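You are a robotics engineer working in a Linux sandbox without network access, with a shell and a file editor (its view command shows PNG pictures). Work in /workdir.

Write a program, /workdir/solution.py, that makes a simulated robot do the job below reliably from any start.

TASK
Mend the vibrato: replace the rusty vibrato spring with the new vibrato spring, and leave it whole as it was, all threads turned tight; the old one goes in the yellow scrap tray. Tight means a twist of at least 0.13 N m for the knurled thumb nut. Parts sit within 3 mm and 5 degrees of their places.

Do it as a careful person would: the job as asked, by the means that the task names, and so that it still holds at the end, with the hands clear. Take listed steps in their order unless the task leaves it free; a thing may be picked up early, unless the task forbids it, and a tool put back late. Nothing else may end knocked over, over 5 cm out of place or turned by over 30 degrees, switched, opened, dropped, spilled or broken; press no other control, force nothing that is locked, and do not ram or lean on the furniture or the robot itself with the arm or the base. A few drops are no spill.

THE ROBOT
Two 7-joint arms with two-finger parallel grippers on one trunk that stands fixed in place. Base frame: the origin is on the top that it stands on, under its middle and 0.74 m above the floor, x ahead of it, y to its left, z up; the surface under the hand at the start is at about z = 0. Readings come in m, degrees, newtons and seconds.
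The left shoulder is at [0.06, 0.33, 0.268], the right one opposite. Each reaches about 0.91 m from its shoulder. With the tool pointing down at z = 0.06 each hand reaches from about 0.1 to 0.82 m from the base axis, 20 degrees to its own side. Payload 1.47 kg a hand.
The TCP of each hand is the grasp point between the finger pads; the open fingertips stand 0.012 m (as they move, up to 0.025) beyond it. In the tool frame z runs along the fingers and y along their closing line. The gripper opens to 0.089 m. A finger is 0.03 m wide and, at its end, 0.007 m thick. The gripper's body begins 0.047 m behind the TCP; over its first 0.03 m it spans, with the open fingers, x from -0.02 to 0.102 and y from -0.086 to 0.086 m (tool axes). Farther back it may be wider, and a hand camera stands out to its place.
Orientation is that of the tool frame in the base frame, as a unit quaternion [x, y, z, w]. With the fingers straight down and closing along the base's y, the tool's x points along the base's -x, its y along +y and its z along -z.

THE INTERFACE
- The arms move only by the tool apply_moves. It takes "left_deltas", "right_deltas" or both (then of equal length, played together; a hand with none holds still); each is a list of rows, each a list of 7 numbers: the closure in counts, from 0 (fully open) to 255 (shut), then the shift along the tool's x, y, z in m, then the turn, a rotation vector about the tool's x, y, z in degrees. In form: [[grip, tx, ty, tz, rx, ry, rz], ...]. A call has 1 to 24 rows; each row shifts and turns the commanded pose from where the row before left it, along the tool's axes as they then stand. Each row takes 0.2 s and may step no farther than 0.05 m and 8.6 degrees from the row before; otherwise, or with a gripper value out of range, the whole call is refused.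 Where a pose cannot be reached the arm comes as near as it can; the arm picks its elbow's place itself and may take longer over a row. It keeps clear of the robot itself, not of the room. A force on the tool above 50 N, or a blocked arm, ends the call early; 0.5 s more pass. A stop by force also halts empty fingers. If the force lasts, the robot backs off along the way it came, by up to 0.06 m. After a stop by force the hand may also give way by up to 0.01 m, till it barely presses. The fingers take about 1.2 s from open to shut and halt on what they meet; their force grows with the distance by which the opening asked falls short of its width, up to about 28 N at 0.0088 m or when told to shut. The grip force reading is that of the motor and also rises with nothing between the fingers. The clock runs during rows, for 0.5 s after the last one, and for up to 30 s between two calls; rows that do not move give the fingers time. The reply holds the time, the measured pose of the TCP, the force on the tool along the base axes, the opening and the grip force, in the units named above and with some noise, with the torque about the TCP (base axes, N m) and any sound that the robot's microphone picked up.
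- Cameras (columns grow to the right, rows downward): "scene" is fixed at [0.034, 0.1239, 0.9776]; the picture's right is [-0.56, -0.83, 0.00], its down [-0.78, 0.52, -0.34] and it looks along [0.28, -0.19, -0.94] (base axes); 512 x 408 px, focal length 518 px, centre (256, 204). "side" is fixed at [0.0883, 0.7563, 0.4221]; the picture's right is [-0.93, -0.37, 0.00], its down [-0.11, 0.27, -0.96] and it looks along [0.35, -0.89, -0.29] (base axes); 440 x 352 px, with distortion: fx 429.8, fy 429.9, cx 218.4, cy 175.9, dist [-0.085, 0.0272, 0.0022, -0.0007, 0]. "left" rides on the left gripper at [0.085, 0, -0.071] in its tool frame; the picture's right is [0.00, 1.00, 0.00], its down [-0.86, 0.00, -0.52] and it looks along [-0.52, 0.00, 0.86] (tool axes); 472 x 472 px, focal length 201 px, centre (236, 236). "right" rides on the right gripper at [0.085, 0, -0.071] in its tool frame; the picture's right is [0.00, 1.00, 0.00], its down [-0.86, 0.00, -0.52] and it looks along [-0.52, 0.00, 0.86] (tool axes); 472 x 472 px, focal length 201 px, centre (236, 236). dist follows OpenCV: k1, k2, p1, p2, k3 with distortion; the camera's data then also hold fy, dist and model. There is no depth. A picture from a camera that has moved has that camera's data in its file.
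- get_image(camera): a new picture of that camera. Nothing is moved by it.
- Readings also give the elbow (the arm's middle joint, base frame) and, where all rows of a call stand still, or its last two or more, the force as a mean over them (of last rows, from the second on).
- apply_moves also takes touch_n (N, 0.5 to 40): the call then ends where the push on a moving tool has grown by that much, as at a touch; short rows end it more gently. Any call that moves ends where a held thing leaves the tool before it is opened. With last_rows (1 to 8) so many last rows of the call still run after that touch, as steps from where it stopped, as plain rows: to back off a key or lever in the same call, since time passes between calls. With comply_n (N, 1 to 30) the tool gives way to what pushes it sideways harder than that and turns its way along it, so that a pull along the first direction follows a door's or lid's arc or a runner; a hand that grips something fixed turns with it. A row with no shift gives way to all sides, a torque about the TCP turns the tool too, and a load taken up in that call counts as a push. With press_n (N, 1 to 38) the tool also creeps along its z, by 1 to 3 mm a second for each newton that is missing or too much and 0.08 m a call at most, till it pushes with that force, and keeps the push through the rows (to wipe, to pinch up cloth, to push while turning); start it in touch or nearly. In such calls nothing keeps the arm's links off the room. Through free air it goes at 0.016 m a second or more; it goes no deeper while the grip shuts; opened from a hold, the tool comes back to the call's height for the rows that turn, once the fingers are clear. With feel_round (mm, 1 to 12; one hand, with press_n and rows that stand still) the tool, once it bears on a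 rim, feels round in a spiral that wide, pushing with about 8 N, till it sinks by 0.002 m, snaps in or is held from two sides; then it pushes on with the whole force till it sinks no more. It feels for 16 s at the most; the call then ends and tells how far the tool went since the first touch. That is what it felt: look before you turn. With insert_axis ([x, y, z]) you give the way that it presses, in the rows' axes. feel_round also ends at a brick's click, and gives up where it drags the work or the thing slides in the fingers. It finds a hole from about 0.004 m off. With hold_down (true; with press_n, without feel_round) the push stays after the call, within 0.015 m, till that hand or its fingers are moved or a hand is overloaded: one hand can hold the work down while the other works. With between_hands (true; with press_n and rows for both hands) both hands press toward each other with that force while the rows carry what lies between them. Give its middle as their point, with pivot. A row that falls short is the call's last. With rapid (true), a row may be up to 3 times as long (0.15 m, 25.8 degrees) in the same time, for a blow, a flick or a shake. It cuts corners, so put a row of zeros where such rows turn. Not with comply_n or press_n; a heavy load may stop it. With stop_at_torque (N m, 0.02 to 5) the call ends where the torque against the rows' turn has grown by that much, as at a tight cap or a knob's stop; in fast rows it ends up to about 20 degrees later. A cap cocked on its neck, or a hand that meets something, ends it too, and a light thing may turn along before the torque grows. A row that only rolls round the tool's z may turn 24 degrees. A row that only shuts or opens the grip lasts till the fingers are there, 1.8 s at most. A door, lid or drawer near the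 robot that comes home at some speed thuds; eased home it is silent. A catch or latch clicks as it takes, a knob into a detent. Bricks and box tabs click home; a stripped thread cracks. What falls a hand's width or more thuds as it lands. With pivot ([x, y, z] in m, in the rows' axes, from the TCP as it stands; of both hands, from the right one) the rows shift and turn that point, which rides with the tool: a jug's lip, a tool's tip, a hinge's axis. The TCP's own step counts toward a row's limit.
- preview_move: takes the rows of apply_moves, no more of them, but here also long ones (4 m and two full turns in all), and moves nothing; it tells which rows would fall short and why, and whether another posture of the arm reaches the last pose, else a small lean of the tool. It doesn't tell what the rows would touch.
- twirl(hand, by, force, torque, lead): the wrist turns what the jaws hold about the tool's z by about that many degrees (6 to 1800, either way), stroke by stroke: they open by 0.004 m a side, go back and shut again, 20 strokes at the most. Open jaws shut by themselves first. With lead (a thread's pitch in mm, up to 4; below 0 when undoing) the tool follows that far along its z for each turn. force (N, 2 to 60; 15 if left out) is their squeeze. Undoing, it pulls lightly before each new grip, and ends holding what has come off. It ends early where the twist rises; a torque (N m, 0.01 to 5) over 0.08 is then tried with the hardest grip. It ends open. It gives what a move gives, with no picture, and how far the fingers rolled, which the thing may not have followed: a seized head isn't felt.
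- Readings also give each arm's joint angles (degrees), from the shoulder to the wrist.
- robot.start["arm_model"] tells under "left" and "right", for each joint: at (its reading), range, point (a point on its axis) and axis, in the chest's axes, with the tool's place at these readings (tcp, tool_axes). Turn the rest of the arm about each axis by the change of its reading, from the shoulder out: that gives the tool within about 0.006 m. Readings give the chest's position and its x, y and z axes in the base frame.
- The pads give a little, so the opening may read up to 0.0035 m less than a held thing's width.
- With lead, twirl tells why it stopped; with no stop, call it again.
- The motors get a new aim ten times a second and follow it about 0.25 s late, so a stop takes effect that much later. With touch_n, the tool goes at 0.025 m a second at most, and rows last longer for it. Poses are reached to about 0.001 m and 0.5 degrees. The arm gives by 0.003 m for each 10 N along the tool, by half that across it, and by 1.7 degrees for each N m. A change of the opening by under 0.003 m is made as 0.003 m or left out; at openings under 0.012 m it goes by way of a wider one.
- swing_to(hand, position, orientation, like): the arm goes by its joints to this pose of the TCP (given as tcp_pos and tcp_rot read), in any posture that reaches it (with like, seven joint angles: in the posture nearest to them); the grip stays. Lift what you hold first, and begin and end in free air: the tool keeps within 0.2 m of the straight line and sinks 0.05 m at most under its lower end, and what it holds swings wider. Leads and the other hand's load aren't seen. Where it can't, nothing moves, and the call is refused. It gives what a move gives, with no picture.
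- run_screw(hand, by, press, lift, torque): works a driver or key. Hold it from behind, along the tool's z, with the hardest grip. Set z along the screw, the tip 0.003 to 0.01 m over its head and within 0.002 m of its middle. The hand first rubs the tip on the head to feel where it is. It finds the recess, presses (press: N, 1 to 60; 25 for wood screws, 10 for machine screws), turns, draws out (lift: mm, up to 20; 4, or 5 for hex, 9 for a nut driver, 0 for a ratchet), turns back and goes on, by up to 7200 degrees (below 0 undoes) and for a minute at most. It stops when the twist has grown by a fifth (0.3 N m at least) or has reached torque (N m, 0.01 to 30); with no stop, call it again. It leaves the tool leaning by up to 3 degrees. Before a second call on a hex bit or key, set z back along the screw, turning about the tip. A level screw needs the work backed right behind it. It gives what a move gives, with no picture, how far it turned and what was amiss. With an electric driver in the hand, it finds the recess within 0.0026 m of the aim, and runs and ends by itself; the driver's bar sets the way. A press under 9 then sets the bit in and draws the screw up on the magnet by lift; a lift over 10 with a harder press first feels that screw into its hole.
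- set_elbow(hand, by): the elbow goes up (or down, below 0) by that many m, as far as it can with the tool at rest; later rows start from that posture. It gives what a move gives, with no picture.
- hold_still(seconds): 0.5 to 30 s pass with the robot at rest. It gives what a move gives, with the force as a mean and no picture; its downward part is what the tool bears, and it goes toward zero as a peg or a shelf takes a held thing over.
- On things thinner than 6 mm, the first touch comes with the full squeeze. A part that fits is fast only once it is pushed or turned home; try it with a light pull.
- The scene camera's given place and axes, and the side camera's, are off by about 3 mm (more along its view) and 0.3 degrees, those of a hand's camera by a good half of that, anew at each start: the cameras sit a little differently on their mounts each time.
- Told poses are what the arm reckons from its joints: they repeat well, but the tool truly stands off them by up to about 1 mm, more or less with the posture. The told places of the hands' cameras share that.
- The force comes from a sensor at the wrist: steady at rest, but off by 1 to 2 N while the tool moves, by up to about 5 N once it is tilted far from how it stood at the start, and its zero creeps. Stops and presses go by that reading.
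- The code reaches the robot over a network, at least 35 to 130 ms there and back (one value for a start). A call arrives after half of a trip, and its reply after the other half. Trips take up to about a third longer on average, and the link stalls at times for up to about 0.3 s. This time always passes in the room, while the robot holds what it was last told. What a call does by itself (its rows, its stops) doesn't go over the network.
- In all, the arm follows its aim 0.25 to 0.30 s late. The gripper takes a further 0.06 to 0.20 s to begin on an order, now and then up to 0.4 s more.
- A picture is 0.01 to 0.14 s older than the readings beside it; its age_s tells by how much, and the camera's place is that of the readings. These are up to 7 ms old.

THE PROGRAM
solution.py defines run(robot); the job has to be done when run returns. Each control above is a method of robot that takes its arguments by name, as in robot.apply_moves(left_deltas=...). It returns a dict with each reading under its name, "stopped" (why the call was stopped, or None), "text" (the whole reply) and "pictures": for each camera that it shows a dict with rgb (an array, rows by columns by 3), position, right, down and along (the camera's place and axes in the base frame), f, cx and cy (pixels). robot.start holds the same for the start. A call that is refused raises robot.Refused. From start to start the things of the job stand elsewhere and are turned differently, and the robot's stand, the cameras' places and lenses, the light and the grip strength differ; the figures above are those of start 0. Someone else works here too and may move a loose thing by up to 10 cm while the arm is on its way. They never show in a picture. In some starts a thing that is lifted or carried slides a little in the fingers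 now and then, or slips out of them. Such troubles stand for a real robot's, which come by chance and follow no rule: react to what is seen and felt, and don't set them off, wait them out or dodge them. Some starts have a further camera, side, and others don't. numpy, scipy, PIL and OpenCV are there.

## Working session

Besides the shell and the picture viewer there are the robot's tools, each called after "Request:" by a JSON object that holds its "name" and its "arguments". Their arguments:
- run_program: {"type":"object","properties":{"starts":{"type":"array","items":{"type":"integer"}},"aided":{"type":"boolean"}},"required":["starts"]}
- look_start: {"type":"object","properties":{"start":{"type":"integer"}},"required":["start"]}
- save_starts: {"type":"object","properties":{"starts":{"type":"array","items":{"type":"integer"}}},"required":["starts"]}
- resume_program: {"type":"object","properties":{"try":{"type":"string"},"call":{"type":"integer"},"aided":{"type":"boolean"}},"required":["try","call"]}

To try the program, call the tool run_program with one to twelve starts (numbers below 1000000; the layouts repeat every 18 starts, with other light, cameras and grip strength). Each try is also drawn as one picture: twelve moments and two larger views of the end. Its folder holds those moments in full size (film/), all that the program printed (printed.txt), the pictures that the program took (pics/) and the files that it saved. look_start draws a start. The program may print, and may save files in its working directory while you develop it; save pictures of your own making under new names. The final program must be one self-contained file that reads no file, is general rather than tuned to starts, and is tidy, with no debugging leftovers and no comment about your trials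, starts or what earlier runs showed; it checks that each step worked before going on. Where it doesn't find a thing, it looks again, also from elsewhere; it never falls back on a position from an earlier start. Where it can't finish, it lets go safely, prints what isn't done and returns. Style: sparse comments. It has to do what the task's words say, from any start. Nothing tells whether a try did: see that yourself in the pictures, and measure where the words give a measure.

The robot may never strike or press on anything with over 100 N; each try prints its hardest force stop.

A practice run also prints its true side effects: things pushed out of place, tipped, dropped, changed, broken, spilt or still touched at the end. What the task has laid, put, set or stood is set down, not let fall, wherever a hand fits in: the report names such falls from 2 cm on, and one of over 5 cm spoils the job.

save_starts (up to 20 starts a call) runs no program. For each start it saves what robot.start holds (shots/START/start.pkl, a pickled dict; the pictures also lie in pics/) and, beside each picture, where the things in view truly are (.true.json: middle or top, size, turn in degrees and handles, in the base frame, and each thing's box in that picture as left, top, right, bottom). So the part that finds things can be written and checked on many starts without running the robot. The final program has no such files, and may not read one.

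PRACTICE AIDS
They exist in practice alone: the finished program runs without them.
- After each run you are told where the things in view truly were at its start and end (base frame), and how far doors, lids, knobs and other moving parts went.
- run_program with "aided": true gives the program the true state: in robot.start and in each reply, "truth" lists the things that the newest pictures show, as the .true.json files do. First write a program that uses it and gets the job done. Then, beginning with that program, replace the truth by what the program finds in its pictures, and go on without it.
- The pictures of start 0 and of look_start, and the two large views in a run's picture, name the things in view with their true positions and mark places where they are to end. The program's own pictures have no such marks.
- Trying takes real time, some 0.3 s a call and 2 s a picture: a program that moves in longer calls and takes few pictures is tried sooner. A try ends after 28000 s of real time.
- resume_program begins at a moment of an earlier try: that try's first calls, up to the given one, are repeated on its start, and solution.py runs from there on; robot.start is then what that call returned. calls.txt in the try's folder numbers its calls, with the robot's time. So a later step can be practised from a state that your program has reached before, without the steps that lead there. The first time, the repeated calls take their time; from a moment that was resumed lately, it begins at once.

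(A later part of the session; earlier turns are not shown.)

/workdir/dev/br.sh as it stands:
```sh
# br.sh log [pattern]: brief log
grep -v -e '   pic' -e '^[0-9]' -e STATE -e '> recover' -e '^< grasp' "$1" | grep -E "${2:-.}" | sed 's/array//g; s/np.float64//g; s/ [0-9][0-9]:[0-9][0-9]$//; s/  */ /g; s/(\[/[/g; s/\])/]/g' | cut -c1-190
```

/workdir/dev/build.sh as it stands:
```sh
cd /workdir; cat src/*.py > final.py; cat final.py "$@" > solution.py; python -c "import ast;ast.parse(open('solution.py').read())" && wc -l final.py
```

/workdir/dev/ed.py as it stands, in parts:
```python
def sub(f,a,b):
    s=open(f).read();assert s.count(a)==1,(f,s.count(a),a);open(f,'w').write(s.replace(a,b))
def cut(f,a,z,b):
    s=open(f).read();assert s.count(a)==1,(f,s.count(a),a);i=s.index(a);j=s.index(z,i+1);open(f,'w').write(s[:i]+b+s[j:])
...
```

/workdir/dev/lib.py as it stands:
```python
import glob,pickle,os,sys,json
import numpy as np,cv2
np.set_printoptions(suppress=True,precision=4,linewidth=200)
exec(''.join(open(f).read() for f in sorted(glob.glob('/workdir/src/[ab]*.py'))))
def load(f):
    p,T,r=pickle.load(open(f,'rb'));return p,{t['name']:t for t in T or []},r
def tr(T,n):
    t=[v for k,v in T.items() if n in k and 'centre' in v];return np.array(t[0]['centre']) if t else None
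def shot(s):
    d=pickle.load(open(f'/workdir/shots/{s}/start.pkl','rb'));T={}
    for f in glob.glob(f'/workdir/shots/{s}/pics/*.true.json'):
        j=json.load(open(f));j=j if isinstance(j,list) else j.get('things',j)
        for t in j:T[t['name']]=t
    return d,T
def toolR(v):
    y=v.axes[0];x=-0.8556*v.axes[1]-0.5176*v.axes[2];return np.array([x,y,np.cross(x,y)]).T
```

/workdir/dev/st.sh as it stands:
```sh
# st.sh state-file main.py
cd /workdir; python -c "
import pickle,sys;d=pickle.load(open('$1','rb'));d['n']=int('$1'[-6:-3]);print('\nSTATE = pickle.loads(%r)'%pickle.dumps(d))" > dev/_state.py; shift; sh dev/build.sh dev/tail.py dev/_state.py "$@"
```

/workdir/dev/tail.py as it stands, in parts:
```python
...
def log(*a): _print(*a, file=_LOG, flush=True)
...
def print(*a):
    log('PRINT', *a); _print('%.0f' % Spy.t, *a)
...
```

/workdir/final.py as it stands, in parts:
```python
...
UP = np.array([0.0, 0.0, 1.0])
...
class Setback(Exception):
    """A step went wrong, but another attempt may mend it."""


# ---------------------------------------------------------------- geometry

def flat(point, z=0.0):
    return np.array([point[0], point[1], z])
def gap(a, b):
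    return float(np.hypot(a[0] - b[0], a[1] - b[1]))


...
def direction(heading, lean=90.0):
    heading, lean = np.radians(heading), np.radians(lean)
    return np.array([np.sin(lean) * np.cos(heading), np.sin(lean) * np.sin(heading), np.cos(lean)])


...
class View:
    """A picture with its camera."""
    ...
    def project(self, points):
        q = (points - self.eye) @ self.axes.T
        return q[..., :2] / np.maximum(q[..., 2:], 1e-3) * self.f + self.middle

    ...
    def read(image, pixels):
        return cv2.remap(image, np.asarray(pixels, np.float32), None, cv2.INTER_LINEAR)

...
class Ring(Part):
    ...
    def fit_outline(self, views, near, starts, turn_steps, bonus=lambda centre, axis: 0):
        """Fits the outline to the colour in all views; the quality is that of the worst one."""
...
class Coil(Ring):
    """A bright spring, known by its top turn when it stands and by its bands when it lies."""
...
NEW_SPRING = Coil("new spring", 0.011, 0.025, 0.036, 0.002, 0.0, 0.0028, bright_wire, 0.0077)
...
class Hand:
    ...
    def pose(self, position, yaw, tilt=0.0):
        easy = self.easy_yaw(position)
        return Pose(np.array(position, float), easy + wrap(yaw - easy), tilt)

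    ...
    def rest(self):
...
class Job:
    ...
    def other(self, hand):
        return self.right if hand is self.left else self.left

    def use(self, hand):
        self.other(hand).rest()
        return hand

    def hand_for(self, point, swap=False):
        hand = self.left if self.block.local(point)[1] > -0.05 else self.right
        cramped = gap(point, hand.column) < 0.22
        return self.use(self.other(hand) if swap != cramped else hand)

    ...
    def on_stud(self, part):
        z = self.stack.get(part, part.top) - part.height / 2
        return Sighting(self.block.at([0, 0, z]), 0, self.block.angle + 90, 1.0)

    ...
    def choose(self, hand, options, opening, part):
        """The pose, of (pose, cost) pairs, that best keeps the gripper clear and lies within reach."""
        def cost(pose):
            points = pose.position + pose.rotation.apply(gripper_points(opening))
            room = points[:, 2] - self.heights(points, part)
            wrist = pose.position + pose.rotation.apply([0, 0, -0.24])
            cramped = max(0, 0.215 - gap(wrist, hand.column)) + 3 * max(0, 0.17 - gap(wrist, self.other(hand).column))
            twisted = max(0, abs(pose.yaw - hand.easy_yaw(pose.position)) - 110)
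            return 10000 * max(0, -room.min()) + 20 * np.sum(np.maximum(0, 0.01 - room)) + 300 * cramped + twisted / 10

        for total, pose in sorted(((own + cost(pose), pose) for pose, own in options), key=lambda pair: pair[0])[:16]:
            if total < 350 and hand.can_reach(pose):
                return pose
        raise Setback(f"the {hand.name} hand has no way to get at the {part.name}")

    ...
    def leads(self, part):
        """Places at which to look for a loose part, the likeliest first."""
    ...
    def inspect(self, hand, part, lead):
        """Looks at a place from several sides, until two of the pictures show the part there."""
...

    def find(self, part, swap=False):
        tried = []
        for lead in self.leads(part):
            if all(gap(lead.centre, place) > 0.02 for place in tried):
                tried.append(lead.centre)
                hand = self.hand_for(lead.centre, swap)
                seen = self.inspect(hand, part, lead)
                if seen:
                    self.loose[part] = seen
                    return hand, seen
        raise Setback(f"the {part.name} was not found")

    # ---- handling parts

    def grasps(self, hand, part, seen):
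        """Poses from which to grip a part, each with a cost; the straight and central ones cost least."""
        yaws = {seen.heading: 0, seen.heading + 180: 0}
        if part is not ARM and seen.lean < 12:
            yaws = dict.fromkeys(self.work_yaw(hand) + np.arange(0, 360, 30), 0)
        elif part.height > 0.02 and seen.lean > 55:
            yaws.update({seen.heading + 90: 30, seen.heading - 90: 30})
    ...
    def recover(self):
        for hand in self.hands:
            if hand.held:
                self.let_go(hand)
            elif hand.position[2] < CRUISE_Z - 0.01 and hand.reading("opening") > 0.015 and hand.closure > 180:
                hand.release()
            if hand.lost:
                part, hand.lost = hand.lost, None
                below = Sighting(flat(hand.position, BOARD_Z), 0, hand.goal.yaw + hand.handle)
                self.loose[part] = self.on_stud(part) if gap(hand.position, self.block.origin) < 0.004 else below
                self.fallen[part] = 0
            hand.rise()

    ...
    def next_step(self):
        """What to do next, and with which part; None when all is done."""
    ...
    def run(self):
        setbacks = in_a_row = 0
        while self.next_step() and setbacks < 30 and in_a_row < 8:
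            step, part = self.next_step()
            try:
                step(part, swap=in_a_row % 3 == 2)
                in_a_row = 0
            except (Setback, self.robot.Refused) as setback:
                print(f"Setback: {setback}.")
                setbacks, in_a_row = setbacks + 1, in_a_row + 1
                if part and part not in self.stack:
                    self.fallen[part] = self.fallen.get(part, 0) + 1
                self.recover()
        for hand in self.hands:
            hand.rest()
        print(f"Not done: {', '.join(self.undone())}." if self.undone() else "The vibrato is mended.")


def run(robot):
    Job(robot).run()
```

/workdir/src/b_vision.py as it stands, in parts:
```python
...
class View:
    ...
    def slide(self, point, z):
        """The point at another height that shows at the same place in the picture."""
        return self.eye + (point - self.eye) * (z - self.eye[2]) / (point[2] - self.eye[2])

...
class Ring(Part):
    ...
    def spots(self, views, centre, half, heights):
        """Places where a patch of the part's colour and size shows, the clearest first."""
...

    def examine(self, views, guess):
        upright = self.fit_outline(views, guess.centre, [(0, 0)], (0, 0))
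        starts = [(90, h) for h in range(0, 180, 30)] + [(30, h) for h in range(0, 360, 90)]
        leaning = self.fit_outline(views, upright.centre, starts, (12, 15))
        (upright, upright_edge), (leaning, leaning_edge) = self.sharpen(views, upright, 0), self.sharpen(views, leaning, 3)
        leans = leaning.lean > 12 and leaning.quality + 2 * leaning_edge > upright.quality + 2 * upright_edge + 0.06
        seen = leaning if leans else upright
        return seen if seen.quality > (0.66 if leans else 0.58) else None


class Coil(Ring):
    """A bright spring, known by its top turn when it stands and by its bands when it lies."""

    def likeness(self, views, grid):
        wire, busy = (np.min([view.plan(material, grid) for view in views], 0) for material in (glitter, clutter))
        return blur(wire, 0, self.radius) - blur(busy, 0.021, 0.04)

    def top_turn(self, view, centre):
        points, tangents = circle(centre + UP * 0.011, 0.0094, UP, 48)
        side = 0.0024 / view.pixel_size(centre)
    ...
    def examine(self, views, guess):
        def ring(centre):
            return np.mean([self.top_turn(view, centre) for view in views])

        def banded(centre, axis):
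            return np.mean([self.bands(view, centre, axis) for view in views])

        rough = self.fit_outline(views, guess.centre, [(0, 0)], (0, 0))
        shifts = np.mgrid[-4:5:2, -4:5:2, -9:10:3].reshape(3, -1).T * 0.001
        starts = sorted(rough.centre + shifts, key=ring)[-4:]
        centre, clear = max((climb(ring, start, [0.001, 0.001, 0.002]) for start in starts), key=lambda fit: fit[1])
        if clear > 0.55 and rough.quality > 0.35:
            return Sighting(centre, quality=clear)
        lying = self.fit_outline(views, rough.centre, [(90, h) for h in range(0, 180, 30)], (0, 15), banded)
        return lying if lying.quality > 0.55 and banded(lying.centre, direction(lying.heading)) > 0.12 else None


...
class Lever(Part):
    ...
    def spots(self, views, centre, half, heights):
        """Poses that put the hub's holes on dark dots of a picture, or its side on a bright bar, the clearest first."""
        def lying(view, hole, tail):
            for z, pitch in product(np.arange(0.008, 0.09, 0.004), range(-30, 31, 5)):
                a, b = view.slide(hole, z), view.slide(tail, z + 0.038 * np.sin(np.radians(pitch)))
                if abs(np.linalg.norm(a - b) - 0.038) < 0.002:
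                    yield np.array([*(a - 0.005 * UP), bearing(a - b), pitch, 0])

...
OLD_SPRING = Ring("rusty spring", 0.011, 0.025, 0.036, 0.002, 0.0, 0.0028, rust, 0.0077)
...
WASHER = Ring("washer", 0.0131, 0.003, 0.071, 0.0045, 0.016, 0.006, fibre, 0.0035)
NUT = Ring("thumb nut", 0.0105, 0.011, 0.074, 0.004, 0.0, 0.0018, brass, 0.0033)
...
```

```bash
cd /workdir && cat > dev/t21.py <<'E'
__name__='x'
exec(open('/workdir/dev/t20.py').read())
hand=float(sys.argv[1]);K=float(sys.argv[2]);PER=float(sys.argv[3])
def bands(self, view, centre, axis):
    along, angle = np.meshgrid(np.linspace(-0.0125, 0.0125, 31), np.radians(np.linspace(-45, 45, 7)))
    spokes = np.sin(angle)[..., None] * np.cross(axis, UP) + np.cos(angle)[..., None] * UP
    slope = np.diff(view.read(view.root[..., 2], view.project(centre + along[..., None] * axis + 0.0105 * spokes)))
    phase = (2 * np.pi * along / PER + hand*angle)[:, 1:]
    return K*float(np.abs(np.mean(slope / (np.abs(slope) + 0.4) * np.exp(1j * phase),axis=1 if hand==0 else None)).mean())
Coil.bands=bands
for r,a,b,h,*c in P+N:
    L=[load(f'/workdir/runs/{r}/{n:03d}_{h}.pkl') for n in (a,b)];V=[View(l[0]) for l in L]
    g=np.array(c[0] if c else L[0][1]['new vibrato spring']['centre'])
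    self=NEW_SPRING
    def banded(centre, axis): return np.mean([self.bands(view, centre, axis) for view in V])
    rough = self.fit_outline(V, g+0.001, [(0, 0)], (0, 0))
    s = self.fit_outline(V, rough.centre, [(90, h) for h in range(0, 180, 30)], (0, 15), banded)
    ax=direction(s.heading)
    print(r,a,'N' if c else 'P',((s.centre-g)*1e3).round(1),round(s.heading),round(s.quality,2),[round(NEW_SPRING.bands(v,s.centre,ax)/K,2) for v in V])
E
for a in "0 1 0.005" "1 1 0.005" "-1 1 0.005"; do python dev/t21.py $a | sed 's/np.float[0-9]*//g' > "/tmp/o$a" & done; wait; cut -c1-70 "/tmp/o0 1 0.005" | paste - <(cut -d' ' -f4- "/tmp/o1 1 0.005")  <(cut -d' ' -f4- "/tmp/o-1 1 0.005")
```

```text
014_start28 29 P [ 1.   1.  -5.5] -176 1.1 [0.39, 0.42]	[ 1.8 -0.1 -6. ] 9 1.09 [0.37, 0.39]	[ 1.   0.3 -5.5] 0 1.09 [0.37, 0.41]
014_start35 29 P [ 0.3 -0.5 -6.5] 0 1.12 [0.41, 0.42]	[ 0.3 -1.3 -8.5] -173 1.08 [0.36, 0.38]	[ 0.6 -1.3 -7. ] -2 1.11 [0.39, 0.4]
015_start28 97 P [ 1.8  1.  -3. ] 7 1.12 [0.39, 0.41]	[ 1.8  0.6 -2.5] 7 1.1 [0.39, 0.37]	[ 1.8  0.3 -4.5] 0 1.11 [0.39, 0.39]
033_start2 132 P [ 1.8  1.8 -4.5] 152 0.97 [0.37, 0.32]	[ 1.4  1.  -4.5] -24 0.96 [0.36, 0.3]	[ 1.8 -0.5 -8.5] -34 0.95 [0.34, 0.28]
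033_start2 171 P [-1.3 -0.1 -6. ] 4 1.12 [0.42, 0.4]	[-1.3 -0.1 -5.5] 7 1.09 [0.4, 0.35]	[-1.3 -0.1 -4.5] 0 1.09 [0.39, 0.38]
033_start2 207 P [ 1.7 -0.5 -5. ] -84 1.18 [0.4, 0.43]	[ 1.4 -0.5 -4.5] -81 1.15 [0.36, 0.4]	[ 1.7 -0.5 -3.5] 92 1.16 [0.4, 0.41]
033_start2 244 P [-2.   2.1 -3.5] 105 1.05 [0.39, 0.28]	[-2.4  0.6 -4. ] 114 1.02 [0.38, 0.23]	[-2.   2.1 -3.5] 105 1.03 [0.39, 0.25]
033_start2 262 P [ 1.   1.  -5.5] 2 0.97 [0.31, 0.3]	[ 2.1  1.4 -2.5] -171 0.95 [0.29, 0.32]	[ 2.5  1.4 -4. ] 0 0.92 [0.27, 0.33]
033_start2 364 P [  2.1  -1.2 -13.5] -60 0.92 [0.3, 0.25]	[  2.1  -2.  -15. ] -54 0.9 [0.3, 0.24]	[  2.1  -1.2 -13.5] -62 0.91 [0.3, 0.24]
033_start2 384 P [ 0.3  0.3 -6.5] 180 1.0 [0.32, 0.31]	[ 0.3 -0.5 -7.5] 9 0.98 [0.29, 0.31]	[ 0.3  0.3 -6.5] 0 0.99 [0.31, 0.3]
033_start2 418 P [ 1.   0.3 -1. ] -4 1.11 [0.41, 0.37]	[1.  0.3 0. ] 2 1.08 [0.39, 0.35]	[ 1.   0.3 -1. ] -7 1.09 [0.4, 0.37]
033_start2 434 P [ 0.6  1.  -1.5] 4 1.16 [0.41, 0.41]	[ 0.6  1.4 -1. ] 7 1.12 [0.39, 0.37]	[ 0.6  1.  -0.5] 0 1.12 [0.39, 0.37]
035_start46 94 P [-0.1  0.6 -2. ] 2 1.05 [0.37, 0.34]	[-0.1 -0.5 -6. ] 7 1.03 [0.33, 0.32]	[-0.1  1.  -3. ] -2 1.02 [0.35, 0.33]
035_start53 94 P [ 2.1  0.6 -4. ] 7 1.0 [0.37, 0.39]	[ 2.1  0.6 -3.5] 7 0.98 [0.37, 0.36]	[ 2.1 -0.1 -3.5] -2 0.97 [0.37, 0.36]
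035_start50 105 N [1.  0.6 2. ] 167 0.53 [0.1, 0.14]	[-2.   0.6 -2. ] -178 0.5 [0.06, 0.11]	[ 0.2  0.6 -1. ] -2 0.52 [0.07, 0.14]
035_start50 118 N [  7.4  -2.  -14.5] -178 0.73 [0.1, 0.07]	[ 8.9  0.3 -5.5] 13 0.69 [0.08, 0.06]	[ 8.9 -0.9 -8. ] 4 0.69 [0.08, 0.05]
035_start50 131 N [-11.    4.8 -14.5] -17 0.61 [0.11, 0.1]	[-12.9   4.8 -14.5] -2 0.54 [0.04, 0.1]	[-11.8   4.8 -10. ] -13 0.57 [0.05, 0.1]
035_start50 141 N [ 3.3  5.1 -2.5] -13 0.62 [0.11, 0.13]	[4.8 1.8 3. ] 2 0.53 [0.08, 0.12]	[1.8 3.6 0. ] -9 0.59 [0.08, 0.11]
035_start50 152 N [ -9.5  -6.1 -16.5] 4 0.71 [0.03, 0.03]	[ -9.5  -6.9 -18.5] 0 0.7 [0.01, 0.02]	[ -8.   -6.9 -18.5] 0 0.7 [0.01, 0.01]
035_start50 173 N [  7.4  15.6 -48. ] 165 0.7 [0.03, 0.12]	[  7.   17.1 -56.5] 7 0.7 [0.01, 0.12]	[  8.5  15.6 -51. ] -2 0.69 [0.01, 0.12]
```

```bash
cd /workdir && python - <<'E'
exec(open('dev/ed.py').read())
cut(B,'    def bands(self, view, centre, axis):','    def examine(self, views, guess):\n        def ring(centre):','''    def turns(self, view, centre, axis):
        """How strongly the picture repeats with the coil's pitch along an axis."""
        along, angle = np.meshgrid(np.linspace(-0.0125, 0.0125, 31), np.radians(np.linspace(-45, 45, 7)))
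        spokes = np.sin(angle)[..., None] * np.cross(axis, UP) + np.cos(angle)[..., None] * UP
        slope = np.diff(view.read(view.root[..., 2], view.project(centre + along[..., None] * axis + 0.0105 * spokes)))
        phase = (2 * np.pi * along / 0.005 - angle)[:, 1:]
        return float(abs(np.mean(slope / (np.abs(slope) + 0.4) * np.exp(1j * phase))))

''')
sub(B,'''        def banded(centre, axis):
            return np.mean([self.bands(view, centre, axis) for view in views])''','''        def coiled(centre, axis):
            return np.mean([self.turns(view, centre, axis) for view in views])''')
sub(B,'(0, 15), banded)','(0, 15), coiled)')
sub(B,'lying.quality > 0.55 and banded(lying.centre, direction(lying.heading)) > 0.12','lying.quality > 0.6 and coiled(lying.centre, direction(lying.heading)) > 0.19')
sub(B,'by its bands when it lies','by its pitch when it lies')
E
cat dev/ed.py; sed -n '/^class Coil/,/^def lever_face/p' src/b_vision.py; nproc
cat > dev/t22.py <<'E'
exec(open('/workdir/dev/lib.py').read())
from multiprocessing import Pool
import re
pairs=[]
for d in sorted(glob.glob('/workdir/runs/035_*'))+['/workdir/runs/033_start2']:
    L=open(d+'/log.txt').read().split('> inspect')[1:]
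    for s in L:
        pics=re.findall(r'pic (\d+_\w+)',s.split('< inspect')[0])
        if len(pics)>=2: pairs.append([f'{d}/{p}.pkl' for p in pics[:2]])
KEY = {NUT: 'knurled thumb nut', WASHER: 'fibre washer', OLD_SPRING: 'rusty vibrato spring', NEW_SPRING: 'new vibrato spring'}
names=sys.argv[1].split(',')
def job(pair):
    L=[load(f) for f in pair];V=[View(l[0]) for l in L];T={**L[0][1],**L[1][1]};out=[]
    c=np.mean([v.slide(v.eye+v.axes[2]*0.1,0.02) for v in V],0)
    for part in KEY:
        if part.name.split()[0] not in names: continue
        t=T.get(KEY[part])
        for lead in islice(part.spots(V[:1],c,0.14,[0.02]),4):
            if t and gap(lead.centre,t['centre'])<0.03: continue
            for g in islice(part.spots(V,lead.centre,0.035,np.arange(0.005,0.095,0.008)),3):
                s=part.examine(V,g)
                if s and not(t and gap(s.centre,t['centre'])<0.01) and -0.01<s.centre[2]<0.1:
                    b=T.get('vibrato tailpiece');out.append((pair[0][14:],part.name,s.centre.round(3),round(s.lean),round(s.quality,2),V[0].project(s.centre).round(),b and (s.centre-b['centre']).round(3)))
    return out
print(len(pairs))
with Pool(4) as p:
    for o in p.imap(job,pairs):
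        for x in o:print(*x,flush=True)
E
time python dev/t22.py new
```

```text
def sub(f,a,b):
    s=open(f).read();assert s.count(a)==1,(f,s.count(a),a);open(f,'w').write(s.replace(a,b))
def cut(f,a,z,b):
    s=open(f).read();assert s.count(a)==1,(f,s.count(a),a);i=s.index(a);j=s.index(z,i+1);open(f,'w').write(s[:i]+b+s[j:])
A='/workdir/src/a_head.py';B='/workdir/src/b_vision.py';C='/workdir/src/c_hand.py';D='/workdir/src/d_job.py'
class Coil(Ring):
    """A bright spring, known by its top turn when it stands and by its pitch when it lies."""

    def likeness(self, views, grid):
        wire, busy = (np.min([view.plan(material, grid) for view in views], 0) for material in (glitter, clutter))
        return blur(wire, 0, self.radius) - blur(busy, 0.021, 0.04)

    def top_turn(self, view, centre):
        points, tangents = circle(centre + UP * 0.011, 0.0094, UP, 48)
        side = 0.0024 / view.pixel_size(centre)
        a, middle, b = view.beside(view.root[..., 2], points, tangents, (-side, 0, side))
        ridge = (middle - (a + b) / 2).reshape(12, 4).mean(1)
        return float(np.mean(ridge / (np.abs(ridge) + 0.7)))

    def turns(self, view, centre, axis):
        """How strongly the picture repeats with the coil's pitch along an axis."""
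        along, angle = np.meshgrid(np.linspace(-0.0125, 0.0125, 31), np.radians(np.linspace(-45, 45, 7)))
        spokes = np.sin(angle)[..., None] * np.cross(axis, UP) + np.cos(angle)[..., None] * UP
        slope = np.diff(view.read(view.root[..., 2], view.project(centre + along[..., None] * axis + 0.0105 * spokes)))
        phase = (2 * np.pi * along / 0.005 - angle)[:, 1:]
        return float(abs(np.mean(slope / (np.abs(slope) + 0.4) * np.exp(1j * phase))))

    def examine(self, views, guess):
        def ring(centre):
            return np.mean([self.top_turn(view, centre) for view in views])

        def coiled(centre, axis):
            return np.mean([self.turns(view, centre, axis) for view in views])

        rough = self.fit_outline(views, guess.centre, [(0, 0)], (0, 0))
        shifts = np.mgrid[-4:5:2, -4:5:2, -9:10:3].reshape(3, -1).T * 0.001
        starts = sorted(rough.centre + shifts, key=ring)[-4:]
        centre, clear = max((climb(ring, start, [0.001, 0.001, 0.002]) for start in starts), key=lambda fit: fit[1])
        if clear > 0.55 and rough.quality > 0.35:
            return Sighting(centre, quality=clear)
        lying = self.fit_outline(views, rough.centre, [(90, h) for h in range(0, 180, 30)], (0, 15), coiled)
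        return lying if lying.quality > 0.6 and coiled(lying.centre, direction(lying.heading)) > 0.19 else None


def lever_face(face):
2
97
real	1m44.601s
user	3m26.375s
sys	0m0.969s
```

```bash
cd /workdir && cat > dev/t23.py <<'E'
src=open('/workdir/dev/t22.py').read();exec(src[:src.index('def job')])
def job(pair):
    L=[load(f) for f in pair];V=[View(l[0]) for l in L];T={**L[0][1],**L[1][1]};out=[]
    b=T.get('vibrato tailpiece')
    if not b: return []
    c=np.array(b['centre'])
    if not all((abs(v.project(c)-[236,190])<[150,130]).all() for v in V): return []
    n=0
    for part in KEY:
        if part.name.split()[0] not in names: continue
        t=T.get(KEY[part]);done=[]
        for dx,dy in product((-0.04,0.04),(-0.06,0,0.06)):
            for g in islice(part.spots(V,c+[dx,dy,0],0.035,np.arange(0.005,0.095,0.008)),4):
                if any(np.linalg.norm(g.centre-d)<0.01 for d in done):continue
                done.append(g.centre);s=part.examine(V,g);n+=1
                if s and not(t and gap(s.centre,t['centre'])<0.01) and -0.01<s.centre[2]<0.1:
                    out.append((pair[0][14:],part.name,s.centre.round(3),round(s.lean),round(s.quality,2),V[0].project(s.centre).round(),(s.centre-c).round(3)))
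    return out+[(pair[0][14:],n)]
with Pool(2) as p:
    for o in p.imap(job,pairs):
        for x in o:print(*x,flush=True)
E
time python dev/t23.py new,rusty,washer,thumb
```

```text
035_start50/105_left.pkl 13
035_start50/118_right.pkl thumb nut [ 0.299 -0.112  0.096] 0 0.64 [211. 339.] [-0.019 -0.092  0.048]
035_start50/118_right.pkl 18
035_start50/131_left.pkl 11
035_start50/141_left.pkl washer [0.407 0.047 0.04 ] 0 0.59 [ 65. 201.] [ 0.089  0.053 -0.013]
035_start50/141_left.pkl 15
035_start50/152_right.pkl 16
035_start50/163_left.pkl 9
035_start50/173_left.pkl 13
033_start2/244_left.pkl 27
033_start2/343_left.pkl 26
real	0m28.094s
user	0m51.508s
sys	0m0.453s
```

```bash
cd /workdir && awk '/inspect .* new spring/{f=1} f' runs/035_start58/log.txt | head -90 | cut -c1-200; for s in 47 49 51; do echo == $s; sh dev/br.sh runs/035_start$s/log.txt | grep -A12 -B3 PRINT.Set; done
```

```text
> inspect left new spring S([ 0.0804 -0.1689  0.02  ] lean 0 head 0.0 q 0.00) 54:13
91    l 321.0 apply 6  [0.2884, 0.2273, 0.2993] Fz 0.1 op 0.0887 J [25, -46, 0, 142, 0, 83, -35]  
92    l 324.3 apply 12  [0.0408, -0.1232, 0.1314] Fz -0.3 op 0.0887 J [42, 6, 50, 128, -7, 47, 7]  
93    pic 093_left
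94    l 326.0 apply 2  [0.0604, -0.124, 0.1318] Fz 0.2 op 0.0887 J [41, 6, 49, 128, -7, 47, 5]  ['left hand out of reach, approached as far as the arm can: row 1 (row 1: the arm would meet the other a
95    pic 095_left
< inspect S([ 0.0871 -0.1658  0.0125] lean 0 head 0.0 q 0.84) ('truth', (array([ 0.086, -0.164,  0.013]), -6.0, 0), 'err', array([ 1.1, -1.8, -0.5]))
> grasp left new spring S([ 0.0871 -0.1658  0.0125] lean 0 head 0.0 q 0.84) 54:22
96    preview left hand would fall short: row 2, 3 (row 2: the arm would meet the other arm; short by 0.05 m and 0.0 degrees; no clear posture r
97    preview left hand would fall short: row 2, 3 (row 2: the arm would meet the other arm; short by 0.05 m and 31.0 degrees; no clear posture 
98    preview left hand would fall short: row 2, 3 (row 2: the arm would meet the other arm; short by 0.05 m and 29.0 degrees; no clear posture 
99    preview left hand would fall short: row 2, 3, 4 (row 2: the arm would meet the other arm; short by 0.025 m and 31.0 degrees; no clear post
100    preview left hand would fall short: row 3, 4 (row 3: the arm would meet the other arm; short by 0.026 m and 32.0 degrees; no clear posture
101    preview left hand would fall short: row 2, 3, 4, 5 (row 2: the arm would meet the other arm; short by 0.017 m and 31.0 degrees; no clear p
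102    preview left hand would fall short: row 3, 4, 5 (row 3: the arm would meet the other arm; short by 0.009 m and 16.0 degrees; no clear post
103    preview left hand would fall short: row 2, 3, 4, 5 (row 2: the arm would meet the other arm; short by 0.017 m and 40.0 degrees; no clear p
104    preview left hand would fall short: row 3, 4, 5 (row 3: the arm would meet the other arm; short by 0.009 m and 23.0 degrees; no clear post
105    preview left hand would fall short: row 2, 3 (row 2: the arm would meet the other arm; short by 0.044 m and 0.0 degrees; no clear posture 
106    preview left hand would fall short: row 2, 3 (row 2: the arm would meet the other arm; short by 0.043 m and 31.0 degrees; no clear posture
107    preview left hand would fall short: row 2, 3 (row 2: the arm would meet the other arm; short by 0.047 m and 29.0 degrees; no clear posture
108    preview left hand would fall short: row 3, 4 (row 3: the arm would meet the other arm; short by 0.023 m and 28.0 degrees; no clear posture
109    preview left hand would fall short: row 2, 3, 4 (row 2: the arm would meet the other arm; short by 0.022 m and 31.0 degrees; no clear post
110    preview left hand would fall short: row 2 (row 2: the arm would meet the other arm; short by 0.045 m and 14.0 degrees; another posture of 
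111    preview left hand would fall short: row 2, 3, 4, 5, 6 (row 2: the arm would meet the other arm; short by 0.012 m and 38.0 degrees; no clea
PRINT Setback: the left hand has no way to get at the new spring.
> recover 54:35
STATE 111
> inspect left new spring S([ 0.0871 -0.1658  0.0125] lean 0 head 0.0 q 0.84) 54:35
112    l 328.0 apply 1  [0.0467, -0.1204, 0.1326] Fz 0.3 op 0.0887 J [42, 5, 50, 129, -6, 46, 6]  
113    pic 113_left
114    l 328.9 apply 3  [0.064, -0.1209, 0.1325] Fz 0.2 op 0.0887 J [40, 5, 49, 129, -6, 46, 3]  ['left hand out of reach, approached as far as the arm can: row 1 (row 1: the arm would meet the other 
115    pic 115_left
< inspect S([ 0.0874 -0.1655  0.0125] lean 0 head 0.0 q 0.84) ('truth', (array([ 0.086, -0.164,  0.013]), -6.0, 0), 'err', array([ 1.4, -1.5, -0.5]))
> grasp left new spring S([ 0.0874 -0.1655  0.0125] lean 0 head 0.0 q 0.84) 54:38
116    preview left hand would fall short: row 2, 3 (row 2: the arm would meet the other arm; short by 0.05 m and 0.0 degrees; no clear posture r
117    preview left hand would fall short: row 2, 3 (row 2: the arm would meet the other arm; short by 0.05 m and 31.0 degrees; no clear posture 
118    preview left hand would fall short: row 2, 3 (row 2: the arm would meet the other arm; short by 0.05 m and 29.0 degrees; no clear posture 
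119    preview left hand would fall short: row 2, 3, 4 (row 2: the arm would meet the other arm; short by 0.025 m and 31.0 degrees; no clear post
120    preview left hand would fall short: row 3, 4 (row 3: the arm would meet the other arm; short by 0.024 m and 29.0 degrees; no clear posture
121    preview left hand would fall short: row 2, 3, 4, 5 (row 2: the arm would meet the other arm; short by 0.017 m and 31.0 degrees; no clear p
122    preview left hand would fall short: row 3, 4, 5 (row 3: the arm would meet the other arm; short by 0.007 m and 12.0 degrees; no clear post
123    preview left hand would fall short: row 2, 3, 4, 5 (row 2: the arm would meet the other arm; short by 0.017 m and 40.0 degrees; no clear p
124    preview left hand would fall short: row 3, 4, 5 (row 3: the arm would meet the other arm; short by 0.007 m and 17.0 degrees; no clear post
125    preview left hand would fall short: row 2, 3 (row 2: the arm would meet the other arm; short by 0.044 m and 0.0 degrees; no clear posture 
126    preview left hand would fall short: row 2, 3 (row 2: the arm would meet the other arm; short by 0.043 m and 31.0 degrees; no clear posture
127    preview left hand would fall short: row 2, 3 (row 2: the arm would meet the other arm; short by 0.046 m and 29.0 degrees; no clear posture
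128    preview left hand would fall short: row 3, 4 (row 3: the arm would meet the other arm; short by 0.021 m and 24.0 degrees; no clear posture
129    preview left hand would fall short: row 2, 3, 4 (row 2: the arm would meet the other arm; short by 0.022 m and 31.0 degrees; no clear post
130    preview left hand would fall short: row 2, 3, 4, 5, 6 (row 2: the arm would meet the other arm; short by 0.013 m and 38.0 degrees; no clea
131    preview left hand would fall short: row 2 (row 2: the arm would meet the other arm; short by 0.046 m and 14.0 degrees; another posture of 
PRINT Setback: the left hand has no way to get at the new spring.
> recover 54:48
STATE 131
132    l 330.8 apply 1  [0.0642, -0.1209, 0.1324] Fz 0.1 op 0.0887 J [40, 5, 49, 129, -6, 46, 3]  ['left hand out of reach, approached as far as the arm can: row 1 (row 1: the arm would meet the other
133    l 331.6 apply 12  [0.0649, -0.1189, 0.1334] Fz -0.1 op 0.0887 J [40, 5, 49, 129, -5, 46, 3]  ['left hand out of reach, approached as far as the arm can: row 1 (row 1: the arm would meet the oth
134    l 335.5 apply 16  [0.2992, 0.4503, 0.3004] Fz 0.3 op 0.0887 J [9, -47, -24, 139, -17, 85, -36]  
> inspect right new spring S([ 0.0874 -0.1655  0.0125] lean 0 head 0.0 q 0.84) 54:54
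135    r 337.4 apply 6  [0.2843, -0.2212, 0.2999] Fz -0.1 op 0.0887 J [0, -49, 17, 142, 13, 85, -50]  
136    r 339.3 apply 6  [0.1584, -0.1561, 0.1316] Fz 0.1 op 0.0887 J [28, -64, 35, 172, 33, 70, -57]  
137    r 341.0 set_e 0 {'by': 0.2} [0.1585, -0.1561, 0.132] Fz 0.0 op 0.0887 J [29, -64, 34, 172, 33, 70, -56]  ['right hand out of reach, approached as far as the arm can: row 1']
138    pic 138_right
139    r 342.2 apply 2  [0.1851, -0.1139, 0.1324] Fz 0.3 op 0.0887 J [22, -48, 39, 165, 33, 60, -56]  
140    r 343.6 apply 4  [0.0388, -0.1318, 0.1314] Fz -0.3 op 0.0887 J [51, -75, 47, 171, 45, 80, -32]  
141    r 345.2 set_e 0 {'by': 0.2} [0.0392, -0.1318, 0.1315] Fz 0.1 op 0.0887 J [95, -56, 0, 174, 0, 61, 5]  ['right hand out of reach, approached as far as the arm can: row 1']
142    pic 142_right
< inspect S([ 0.0859 -0.1642  0.0125] lean 0 head 0.0 q 0.71) ('truth', (array([ 0.086, -0.164,  0.013]), -6.0, 0), 'err', array([-0.1, -0.2, -0.5]))
> grasp right new spring S([ 0.0859 -0.1642  0.0125] lean 0 head 0.0 q 0.71) 55:04
< choose P([ 0.0859 -0.1586  0.0348] -90 14) 
144    r 347.1 apply 2  [0.0864, -0.1591, 0.1319] Fz -0.1 op 0.0353 J [88, -45, -5, 168, -5, 71, -2]  
145    r 350.9 apply 16 {'touch_n': 3} [0.0858, -0.1591, 0.0527] Fz 0.0 op 0.0353 J [87, -29, -5, 175, -6, 48, -2]  
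146    r 353.3 apply 9 {'touch_n': 3.0} [0.0857, -0.159, 0.0349] Fz -0.1 op 0.0353 J [87, -24, -5, 175, -6, 42, -2]  
147    r 354.7 apply 1  [0.0857, -0.1589, 0.0349] Fz -0.1 op 0.0216 J [87, -24, -5, 175, -6, 42, -2]  
148    r 357.5 apply 10  [0.0856, -0.1588, 0.1318] Fz -0.4 op 0.0216 J [88, -45, -5, 168, -5, 71, -2]  
< grasp False 
> set_down right  55:17
< choose P([ 0.3141 -0.096   0.0469] -90 14) 
150    r 360.2 apply 6  [0.313, -0.0955, 0.131] Fz -0.3 op 0.0216 J [74, -8, -26, 141, -15, 58, -31]  
151    r 364.7 apply 15 {'touch_n': 3} [0.3139, -0.0944, 0.0592] Fz -0.1 op 0.0216 J [73, 2, -26, 144, -11, 44, -33]  
152    r 367.0 apply 16 {'touch_n': 3.0} [0.3142, -0.0951, 0.047] Fz 0.6 op 0.0216 J [73, 4, -25, 145, -11, 41, -33] stopped in row 9 (right hand): TOUCH; the commanded pose now lies on the row's line
153    r 368.2 apply 1  [0.3142, -0.0951, 0.0469] Fz -0.1 op 0.0337 J [73, 4, -25, 145, -11, 41, -33]  
154    r 369.8 apply 5  [0.3141, -0.0954, 0.1319] Fz -0.4 op 0.0337 J [72, -8, -24, 141, -14, 58, -32]  
> inspect right new spring S([ 0.3142 -0.1003  0.0246] lean 0 head 0.0 q 1.00) 55:31
155    r 370.8 apply 2  [0.3538, -0.1459, 0.1323] Fz 0.3 op 0.0884 J [65, -18, -33, 149, -13, 46, -47]  
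156    pic 156_right
157    r 371.9 apply 2  [0.2739, -0.145, 0.1314] Fz -0.2 op 0.0884 J [65, -32, -25, 161, -17, 50, -35]  
158    pic 158_right
< inspect S([ 0.3134 -0.1     0.0245] lean 0 head 0.0 q 0.85) ('truth', (array([ 0.314, -0.1  ,  0.025]), -7.0, 0), 'err', array([-0.6, -0. , -0.5]))
> grasp right new spring S([ 0.3134 -0.1     0.0245] lean 0 head 0.0 q 0.85) 55:34
< choose P([ 0.3134 -0.1     0.0475] -90 0) 
160    r 373.8 apply 2  [0.3142, -0.0999, 0.1314] Fz -0.1 op 0.0344 J [70, -18, -28, 150, -11, 46, -38]  
== 47
< inspect S[0.4168 0.152 0.0261] lean 0 head 0.0 q 0.92) ('truth', ([0.417, 0.152, 0.025], -90.0, 0), 'err', [-0.2, 0. , 1.1])
> grasp left washer S[0.4168 0.152 0.0261] lean 0 head 0.0 q 0.92)
< choose P[0.4168 0.152 0.0466] 90 0) 
PRINT Setback: the washer slipped out of the fingers.
> inspect left washer S[0.4106 0.1577 0.02 ] lean 0 head 0.0 q 0.00)
< inspect S[0.4118 0.1566 0.0261] lean 0 head 0.0 q 0.78) ('truth', ([0.412, 0.156, 0.025], -70.0, 0), 'err', [-0.2, 0.6, 1.1])
> grasp left washer S[0.4118 0.1566 0.0261] lean 0 head 0.0 q 0.78)
< choose P[0.4118 0.1566 0.0466] 90 0) 
> put_on_stud left
< register None ([0.2834, 0.0807, 0. ], (0.36), [0.319, 0.08, 0.048], -90.0), 'in hand', [ 0.4, -0.1, 22.3], (-70.0, 1), 'thought', [-0.2, -0. , 20.8])
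> seat left 0.0933
< seat 0.0019 
< register None ([0.283 , 0.0805, 0. ], (0.18), [0.319, 0.08, 0.048], -90.0))
< stack_height 0.0737 
> inspect left thumb nut S[0.4171 0.1534 0.0191] lean 0 head 90.1 q 1.00)
< inspect S[0.4138 0.1536 0.0175] lean 0 head 0.0 q 0.81) ('truth', ([0.414, 0.153, 0.018], 90.0, 0), 'err', [-0.2, 0.6, -0.5])
== 49
< inspect S[0.3948 0.233 0.0173] lean 0 head 89.2 q 0.64 roll -2) ('truth', ([0.394, 0.236, 0.017], -90.0, 0), 'err', [ 0.8, -3. , 0.3])
> grasp left vibrato arm S[0.3948 0.233 0.0173] lean 0 head 89.2 q 0.64 roll -2)
< choose P[0.3948 0.233 0.0383] 89 0) 
PRINT Setback: the vibrato arm slipped out of the fingers.
> inspect left vibrato arm S[0.3955 0.2331 0.0175] lean 0 head 88.1 q 0.67)
< inspect S[0.3953 0.2334 0.0173] lean 0 head 87.9 q 0.65 roll -2) ('truth', ([0.3942, 0.236 , 0.017 ], -91.0, 0), 'err', [ 1. , -2.6, 0.3])
> grasp left vibrato arm S[0.3953 0.2334 0.0173] lean 0 head 87.9 q 0.65 roll -2)
< choose P[0.3953 0.2334 0.0383] 88 0) 
> put_on_stud left
< register None ([0.2829, 0.0787, 0. ], (-0.09), [0.318, 0.081, 0.048], -90.0), 'in hand', [-2.1, -0. , 21.3], (-91.0, 0), 'thought', [-0.2, -0. , 21.3])
> seat left 0.0873
< seat 0.0004 
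< register None ([0.2828, 0.0792, 0. ], (-0.03), [0.318, 0.081, 0.048], -90.0))
< stack_height 0.0707 
> inspect left washer S[0.4188 0.1506 0.0247] lean 0 head 90.0 q 1.00)
< inspect S[0.4203 0.1497 0.0265] lean 0 head 0.0 q 0.83) ('truth', ([0.419, 0.152, 0.025], -90.0, 0), 'err', [ 1.3, -2.3, 1.5])
== 51
< inspect S[0.4153 0.1496 0.0175] lean 0 head 0.0 q 0.81) ('truth', ([0.417, 0.151, 0.018], 90.0, 0), 'err', [-1.7, -1.4, -0.5])
> grasp left thumb nut S[0.4153 0.1496 0.0175] lean 0 head 0.0 q 0.81)
< choose P[0.4153 0.1496 0.0385] 90 0) 
PRINT Setback: the grip missed the thumb nut.
> inspect left thumb nut S[0.4153 0.1496 0.0175] lean 0 head 0.0 q 0.81)
< inspect S[0.3931 0.202 0.0175] lean 0 head 0.0 q 0.81) ('truth', ([0.395, 0.203, 0.018], 90.0, 0), 'err', [-1.9, -1. , -0.5])
> grasp left thumb nut S[0.3931 0.202 0.0175] lean 0 head 0.0 q 0.81)
< choose P[0.3931 0.202 0.0385] 90 0) 
> put_on_stud left
< register None ([0.2804, 0.0791, 0. ], (0.09), [0.317, 0.08, 0.048], -90.0), 'in hand', [-1.5, -0.2, 21.1], (90.0, 0), 'thought', [-0.5, 0. , 21.2])
> seat left 0.1067
< seat 0.0 
> tighten left
< tighten True 
< register None ([0.2803, 0.0797, 0. ], (-0.06), [0.318, 0.08, 0.048], -90.0))
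< stack_height 0.0843 
```

```bash
cd /workdir && python - <<'E'
exec(open('dev/ed.py').read())
sub(A,'''    """A step went wrong, but another attempt may mend it."""
''','''    """A step went wrong, but another attempt may mend it."""


class OutOfReach(Setback):
    """A setback that calls for the other hand."""
''')
sub(D,'raise Setback(f"the {hand.name} hand has no way','raise OutOfReach(f"the {hand.name} hand has no way')
cut(D,'    def find(self, part, swap=False):','    # ---- handling parts','''    def find(self, part, swap=False):
        """Looks for a loose part; where grips have kept failing, a sighting counts only if there is no other."""
        tried, sightings = [], []
        for lead in self.leads(part):
            if all(gap(lead.centre, place) > 0.02 for place in tried):
                tried.append(lead.centre)
                hand = self.hand_for(lead.centre, swap)
                seen = self.inspect(hand, part, lead)
                if seen:
                    failures = sum(gap(seen.centre, pose.position) < 0.06 for pose in self.failed_grasps)
                    sightings.append((failures, hand, seen))
                    if failures < 3:
                        break
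        if not sightings:
            raise Setback(f"the {part.name} was not found")
        _, hand, self.loose[part] = min(sightings, key=lambda sighting: sighting[0])
        return self.use(hand), self.loose[part]

''')
cut(D,'        setbacks = in_a_row = 0\n','        for hand in self.hands:\n            hand.rest()\n        print(','''        setbacks, in_a_row, swap = 0, 0, False
        while self.next_step() and setbacks < 30 and in_a_row < 10:
            step, part = self.next_step()
            try:
                step(part, swap)
                in_a_row, swap = 0, False
            except (Setback, self.robot.Refused) as setback:
                print(f"Setback: {setback}.")
                setbacks, in_a_row = setbacks + 1, in_a_row + 1
                swap ^= isinstance(setback, OutOfReach) or in_a_row % 2 == 0
                if part and part not in self.stack:
                    self.fallen[part] = self.fallen.get(part, 0) + 1
                self.recover()
''')
E
cat > dev/m1.py <<'E'
def main(job):
    job.loose[NEW_SPRING] = job.on_stud(NEW_SPRING); job.fallen[NEW_SPRING] = 0
    job.right.closure = 255
    job.run()
E
sh dev/st.sh runs/035_start50/state_101.st dev/m1.py; grep -n "^10[0-3]" runs/035_start50/calls.txt | cut -c1-150
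```

```text
1364 final.py
100:100 341.1 s apply_moves
101:101 342.5 s apply_moves
102:102 343.3 s apply_moves
103:103 346.3 s apply_moves
```

Request:
{"name": "resume_program", "arguments": {"try": "035_start50", "call": 101, "aided": true}}

```text
start 50: the program ran to its end; ended at 730 s after 157 calls; force stops 0; side effects: none; picture: runs/036_start50/film.png
truly, at the start (base frame, m): new vibrato spring middle [0.334, -0.171, 0.025], turned 41.0 degrees; vibrato arm middle [0.282, 0.023, 0.066], turned -90.0 degrees; fibre washer middle [0.282, -0.02, 0.072], turned -90.0 degrees; knurled thumb nut middle [0.282, -0.02, 0.079], turned -90.0 degrees; rusty vibrato spring middle [0.282, -0.02, 0.048], turned -90.0 degrees; scrap tray top [0.303, -0.255, 0.016], turned -90.0 degrees; vibrato tailpiece middle [0.318, -0.02, 0.048], turned -90.0 degrees; grey work board middle [0.333, -0.01, 0.012], turned -90.0 degrees; vibrato leaflet middle [0.615, 0.023, 0.133], turned -91.0 degrees; polishing cloth middle [0.196, -0.58, 0.018], its own corners [[0.13, -0.516, 0.001], [0.101, -0.596, 0.023], [0.252, -0.576, 0.001], [0.221, -0.474, 0.001]], 25% lying open; folded red t-shirt middle [0.172, -0.842, 0.029], turned -89.0 degrees; folded red t-shirt middle [0.179, -0.839, 0.009], turned -91.0 degrees; yellow scrap tray middle [0.303, -0.255, 0.024], turned -90.0 degrees; t-shirt basket middle [0.568, -0.84, 0.045], turned -90.0 degrees
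truly, at the end (base frame, m): new vibrato spring middle [0.282, -0.02, 0.048], turned 39.0 degrees; vibrato arm middle [0.283, 0.024, 0.066], turned -91.0 degrees; fibre washer middle [0.282, -0.019, 0.072], turned -92.0 degrees; knurled thumb nut middle [0.282, -0.02, 0.079], turned -113.0 degrees; rusty vibrato spring middle [0.303, -0.256, 0.029], turned -90.0 degrees; scrap tray top [0.303, -0.255, 0.016], turned -90.0 degrees; polishing cloth middle [0.196, -0.58, 0.018], its own corners [[0.13, -0.516, 0.001], [0.101, -0.596, 0.023], [0.252, -0.576, 0.001], [0.221, -0.474, 0.001]], 25% lying open; yellow scrap tray middle [0.303, -0.255, 0.024], turned -90.0 degrees
730 The vibrato is mended.
```

```bash
cd /workdir && cat dev/build.sh && sh dev/build.sh && awk 'length>120{print FILENAME":"FNR": "length": "$0}' src/*.py; python -m pyflakes solution.py 2>&1 | head; python - <<'E'
import re,ast
s=open('/workdir/solution.py').read()
for n in ast.walk(ast.parse(s)):
    if isinstance(n,(ast.FunctionDef,ast.ClassDef)) and len(re.findall(r'\b'+n.name+r'\b',s))<2: print('unused',n.name)
    if isinstance(n,ast.FunctionDef):
        names={x.id for x in ast.walk(n) if isinstance(x,ast.Name)}
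        for a in n.args.args:
            if a.arg not in names and a.arg!='self': print('arg',n.name,a.arg)
for m in set(re.findall(r'\b[A-Z_]{3,}\b',s)):
    if len(re.findall(r'\b'+m+r'\b',s))<2: print('const',m)
E
```

```text
cd /workdir; cat src/*.py > final.py; cat final.py "$@" > solution.py; python -c "import ast;ast.parse(open('solution.py').read())" && wc -l final.py
1364 final.py
src/b_vision.py:277: 122:         pose, edge = climb(score, [*seen.centre, seen.lean, seen.heading], [0.0006, 0.0006, 0.0012, turn_step, turn_step])
src/b_vision.py:284: 123:         (upright, upright_edge), (leaning, leaning_edge) = self.sharpen(views, upright, 0), self.sharpen(views, leaning, 3)
src/b_vision.py:330: 121:     """The arm's edges and smooth places with its top (1) or underside (-1) in view; the handle is flush with the top."""
src/b_vision.py:341: 125:     points, tangents = joined(rectangle(-0.048, 0.013, -0.0045, 0.0045, 0, 0.0015), rectangle(0.014, 0.135, 0.003, 0.005, 0))
src/b_vision.py:351: 121:     ON_EDGE = [(-0.056, 0.05, -0.014, 0.014, -0.6), (0.014, 0.05, -0.006, 0.006, 0.2), (-0.048, 0.013, -0.005, 0.005, 1)]
src/c_hand.py:9: 127:     count = int(max(1, np.ceil(np.linalg.norm(shift) / stride), np.ceil((abs(turn) + np.degrees(np.linalg.norm(rest))) / arc)))
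src/c_hand.py:21: 123:     body = [(x, y, z) for y in np.linspace(-0.05, 0.05, 9) for x, z in ((-0.022, -0.047), (0.022, -0.047), (-0.045, -0.1))]
src/c_hand.py:128: 126:         for stage in [self.goal.at_height(max(CRUISE_Z, self.goal.position[2])), *self.route(goal.at_height(CRUISE_Z)), goal]:
src/d_job.py:116: 123:                 self.block, quality = seek_block(self.look_at(self.use(self.left), middle, 0.03, 0, 0.16, 90), middle, 0.2)
src/d_job.py:140: 121:                 block, quality = max((block, quality), seek_block(view, self.block.origin, 0.25), key=lambda fit: fit[1])
src/d_job.py:162: 136:         if point[0] < 0 or self.block.local(point)[0] > LEAFLET_X + 0.015 or min(gap(point, hand.column) for hand in self.hands) < 0.09:
src/d_job.py:548: 121:         return self.fallen[part] >= 2 and (not seen or inside(self.block.local(seen.centre), -0.045, 0.045, -0.07, 0.16))
python3.13: No module named pyflakes
arg pitch seen
arg pitch yaw
arg spots heights
arg prepare _
const MORPH_CLOSE
const LINE_AA
const ZYX
const BORDER_CONSTANT
const INTER_LINEAR
const MORPH_ELLIPSE
```

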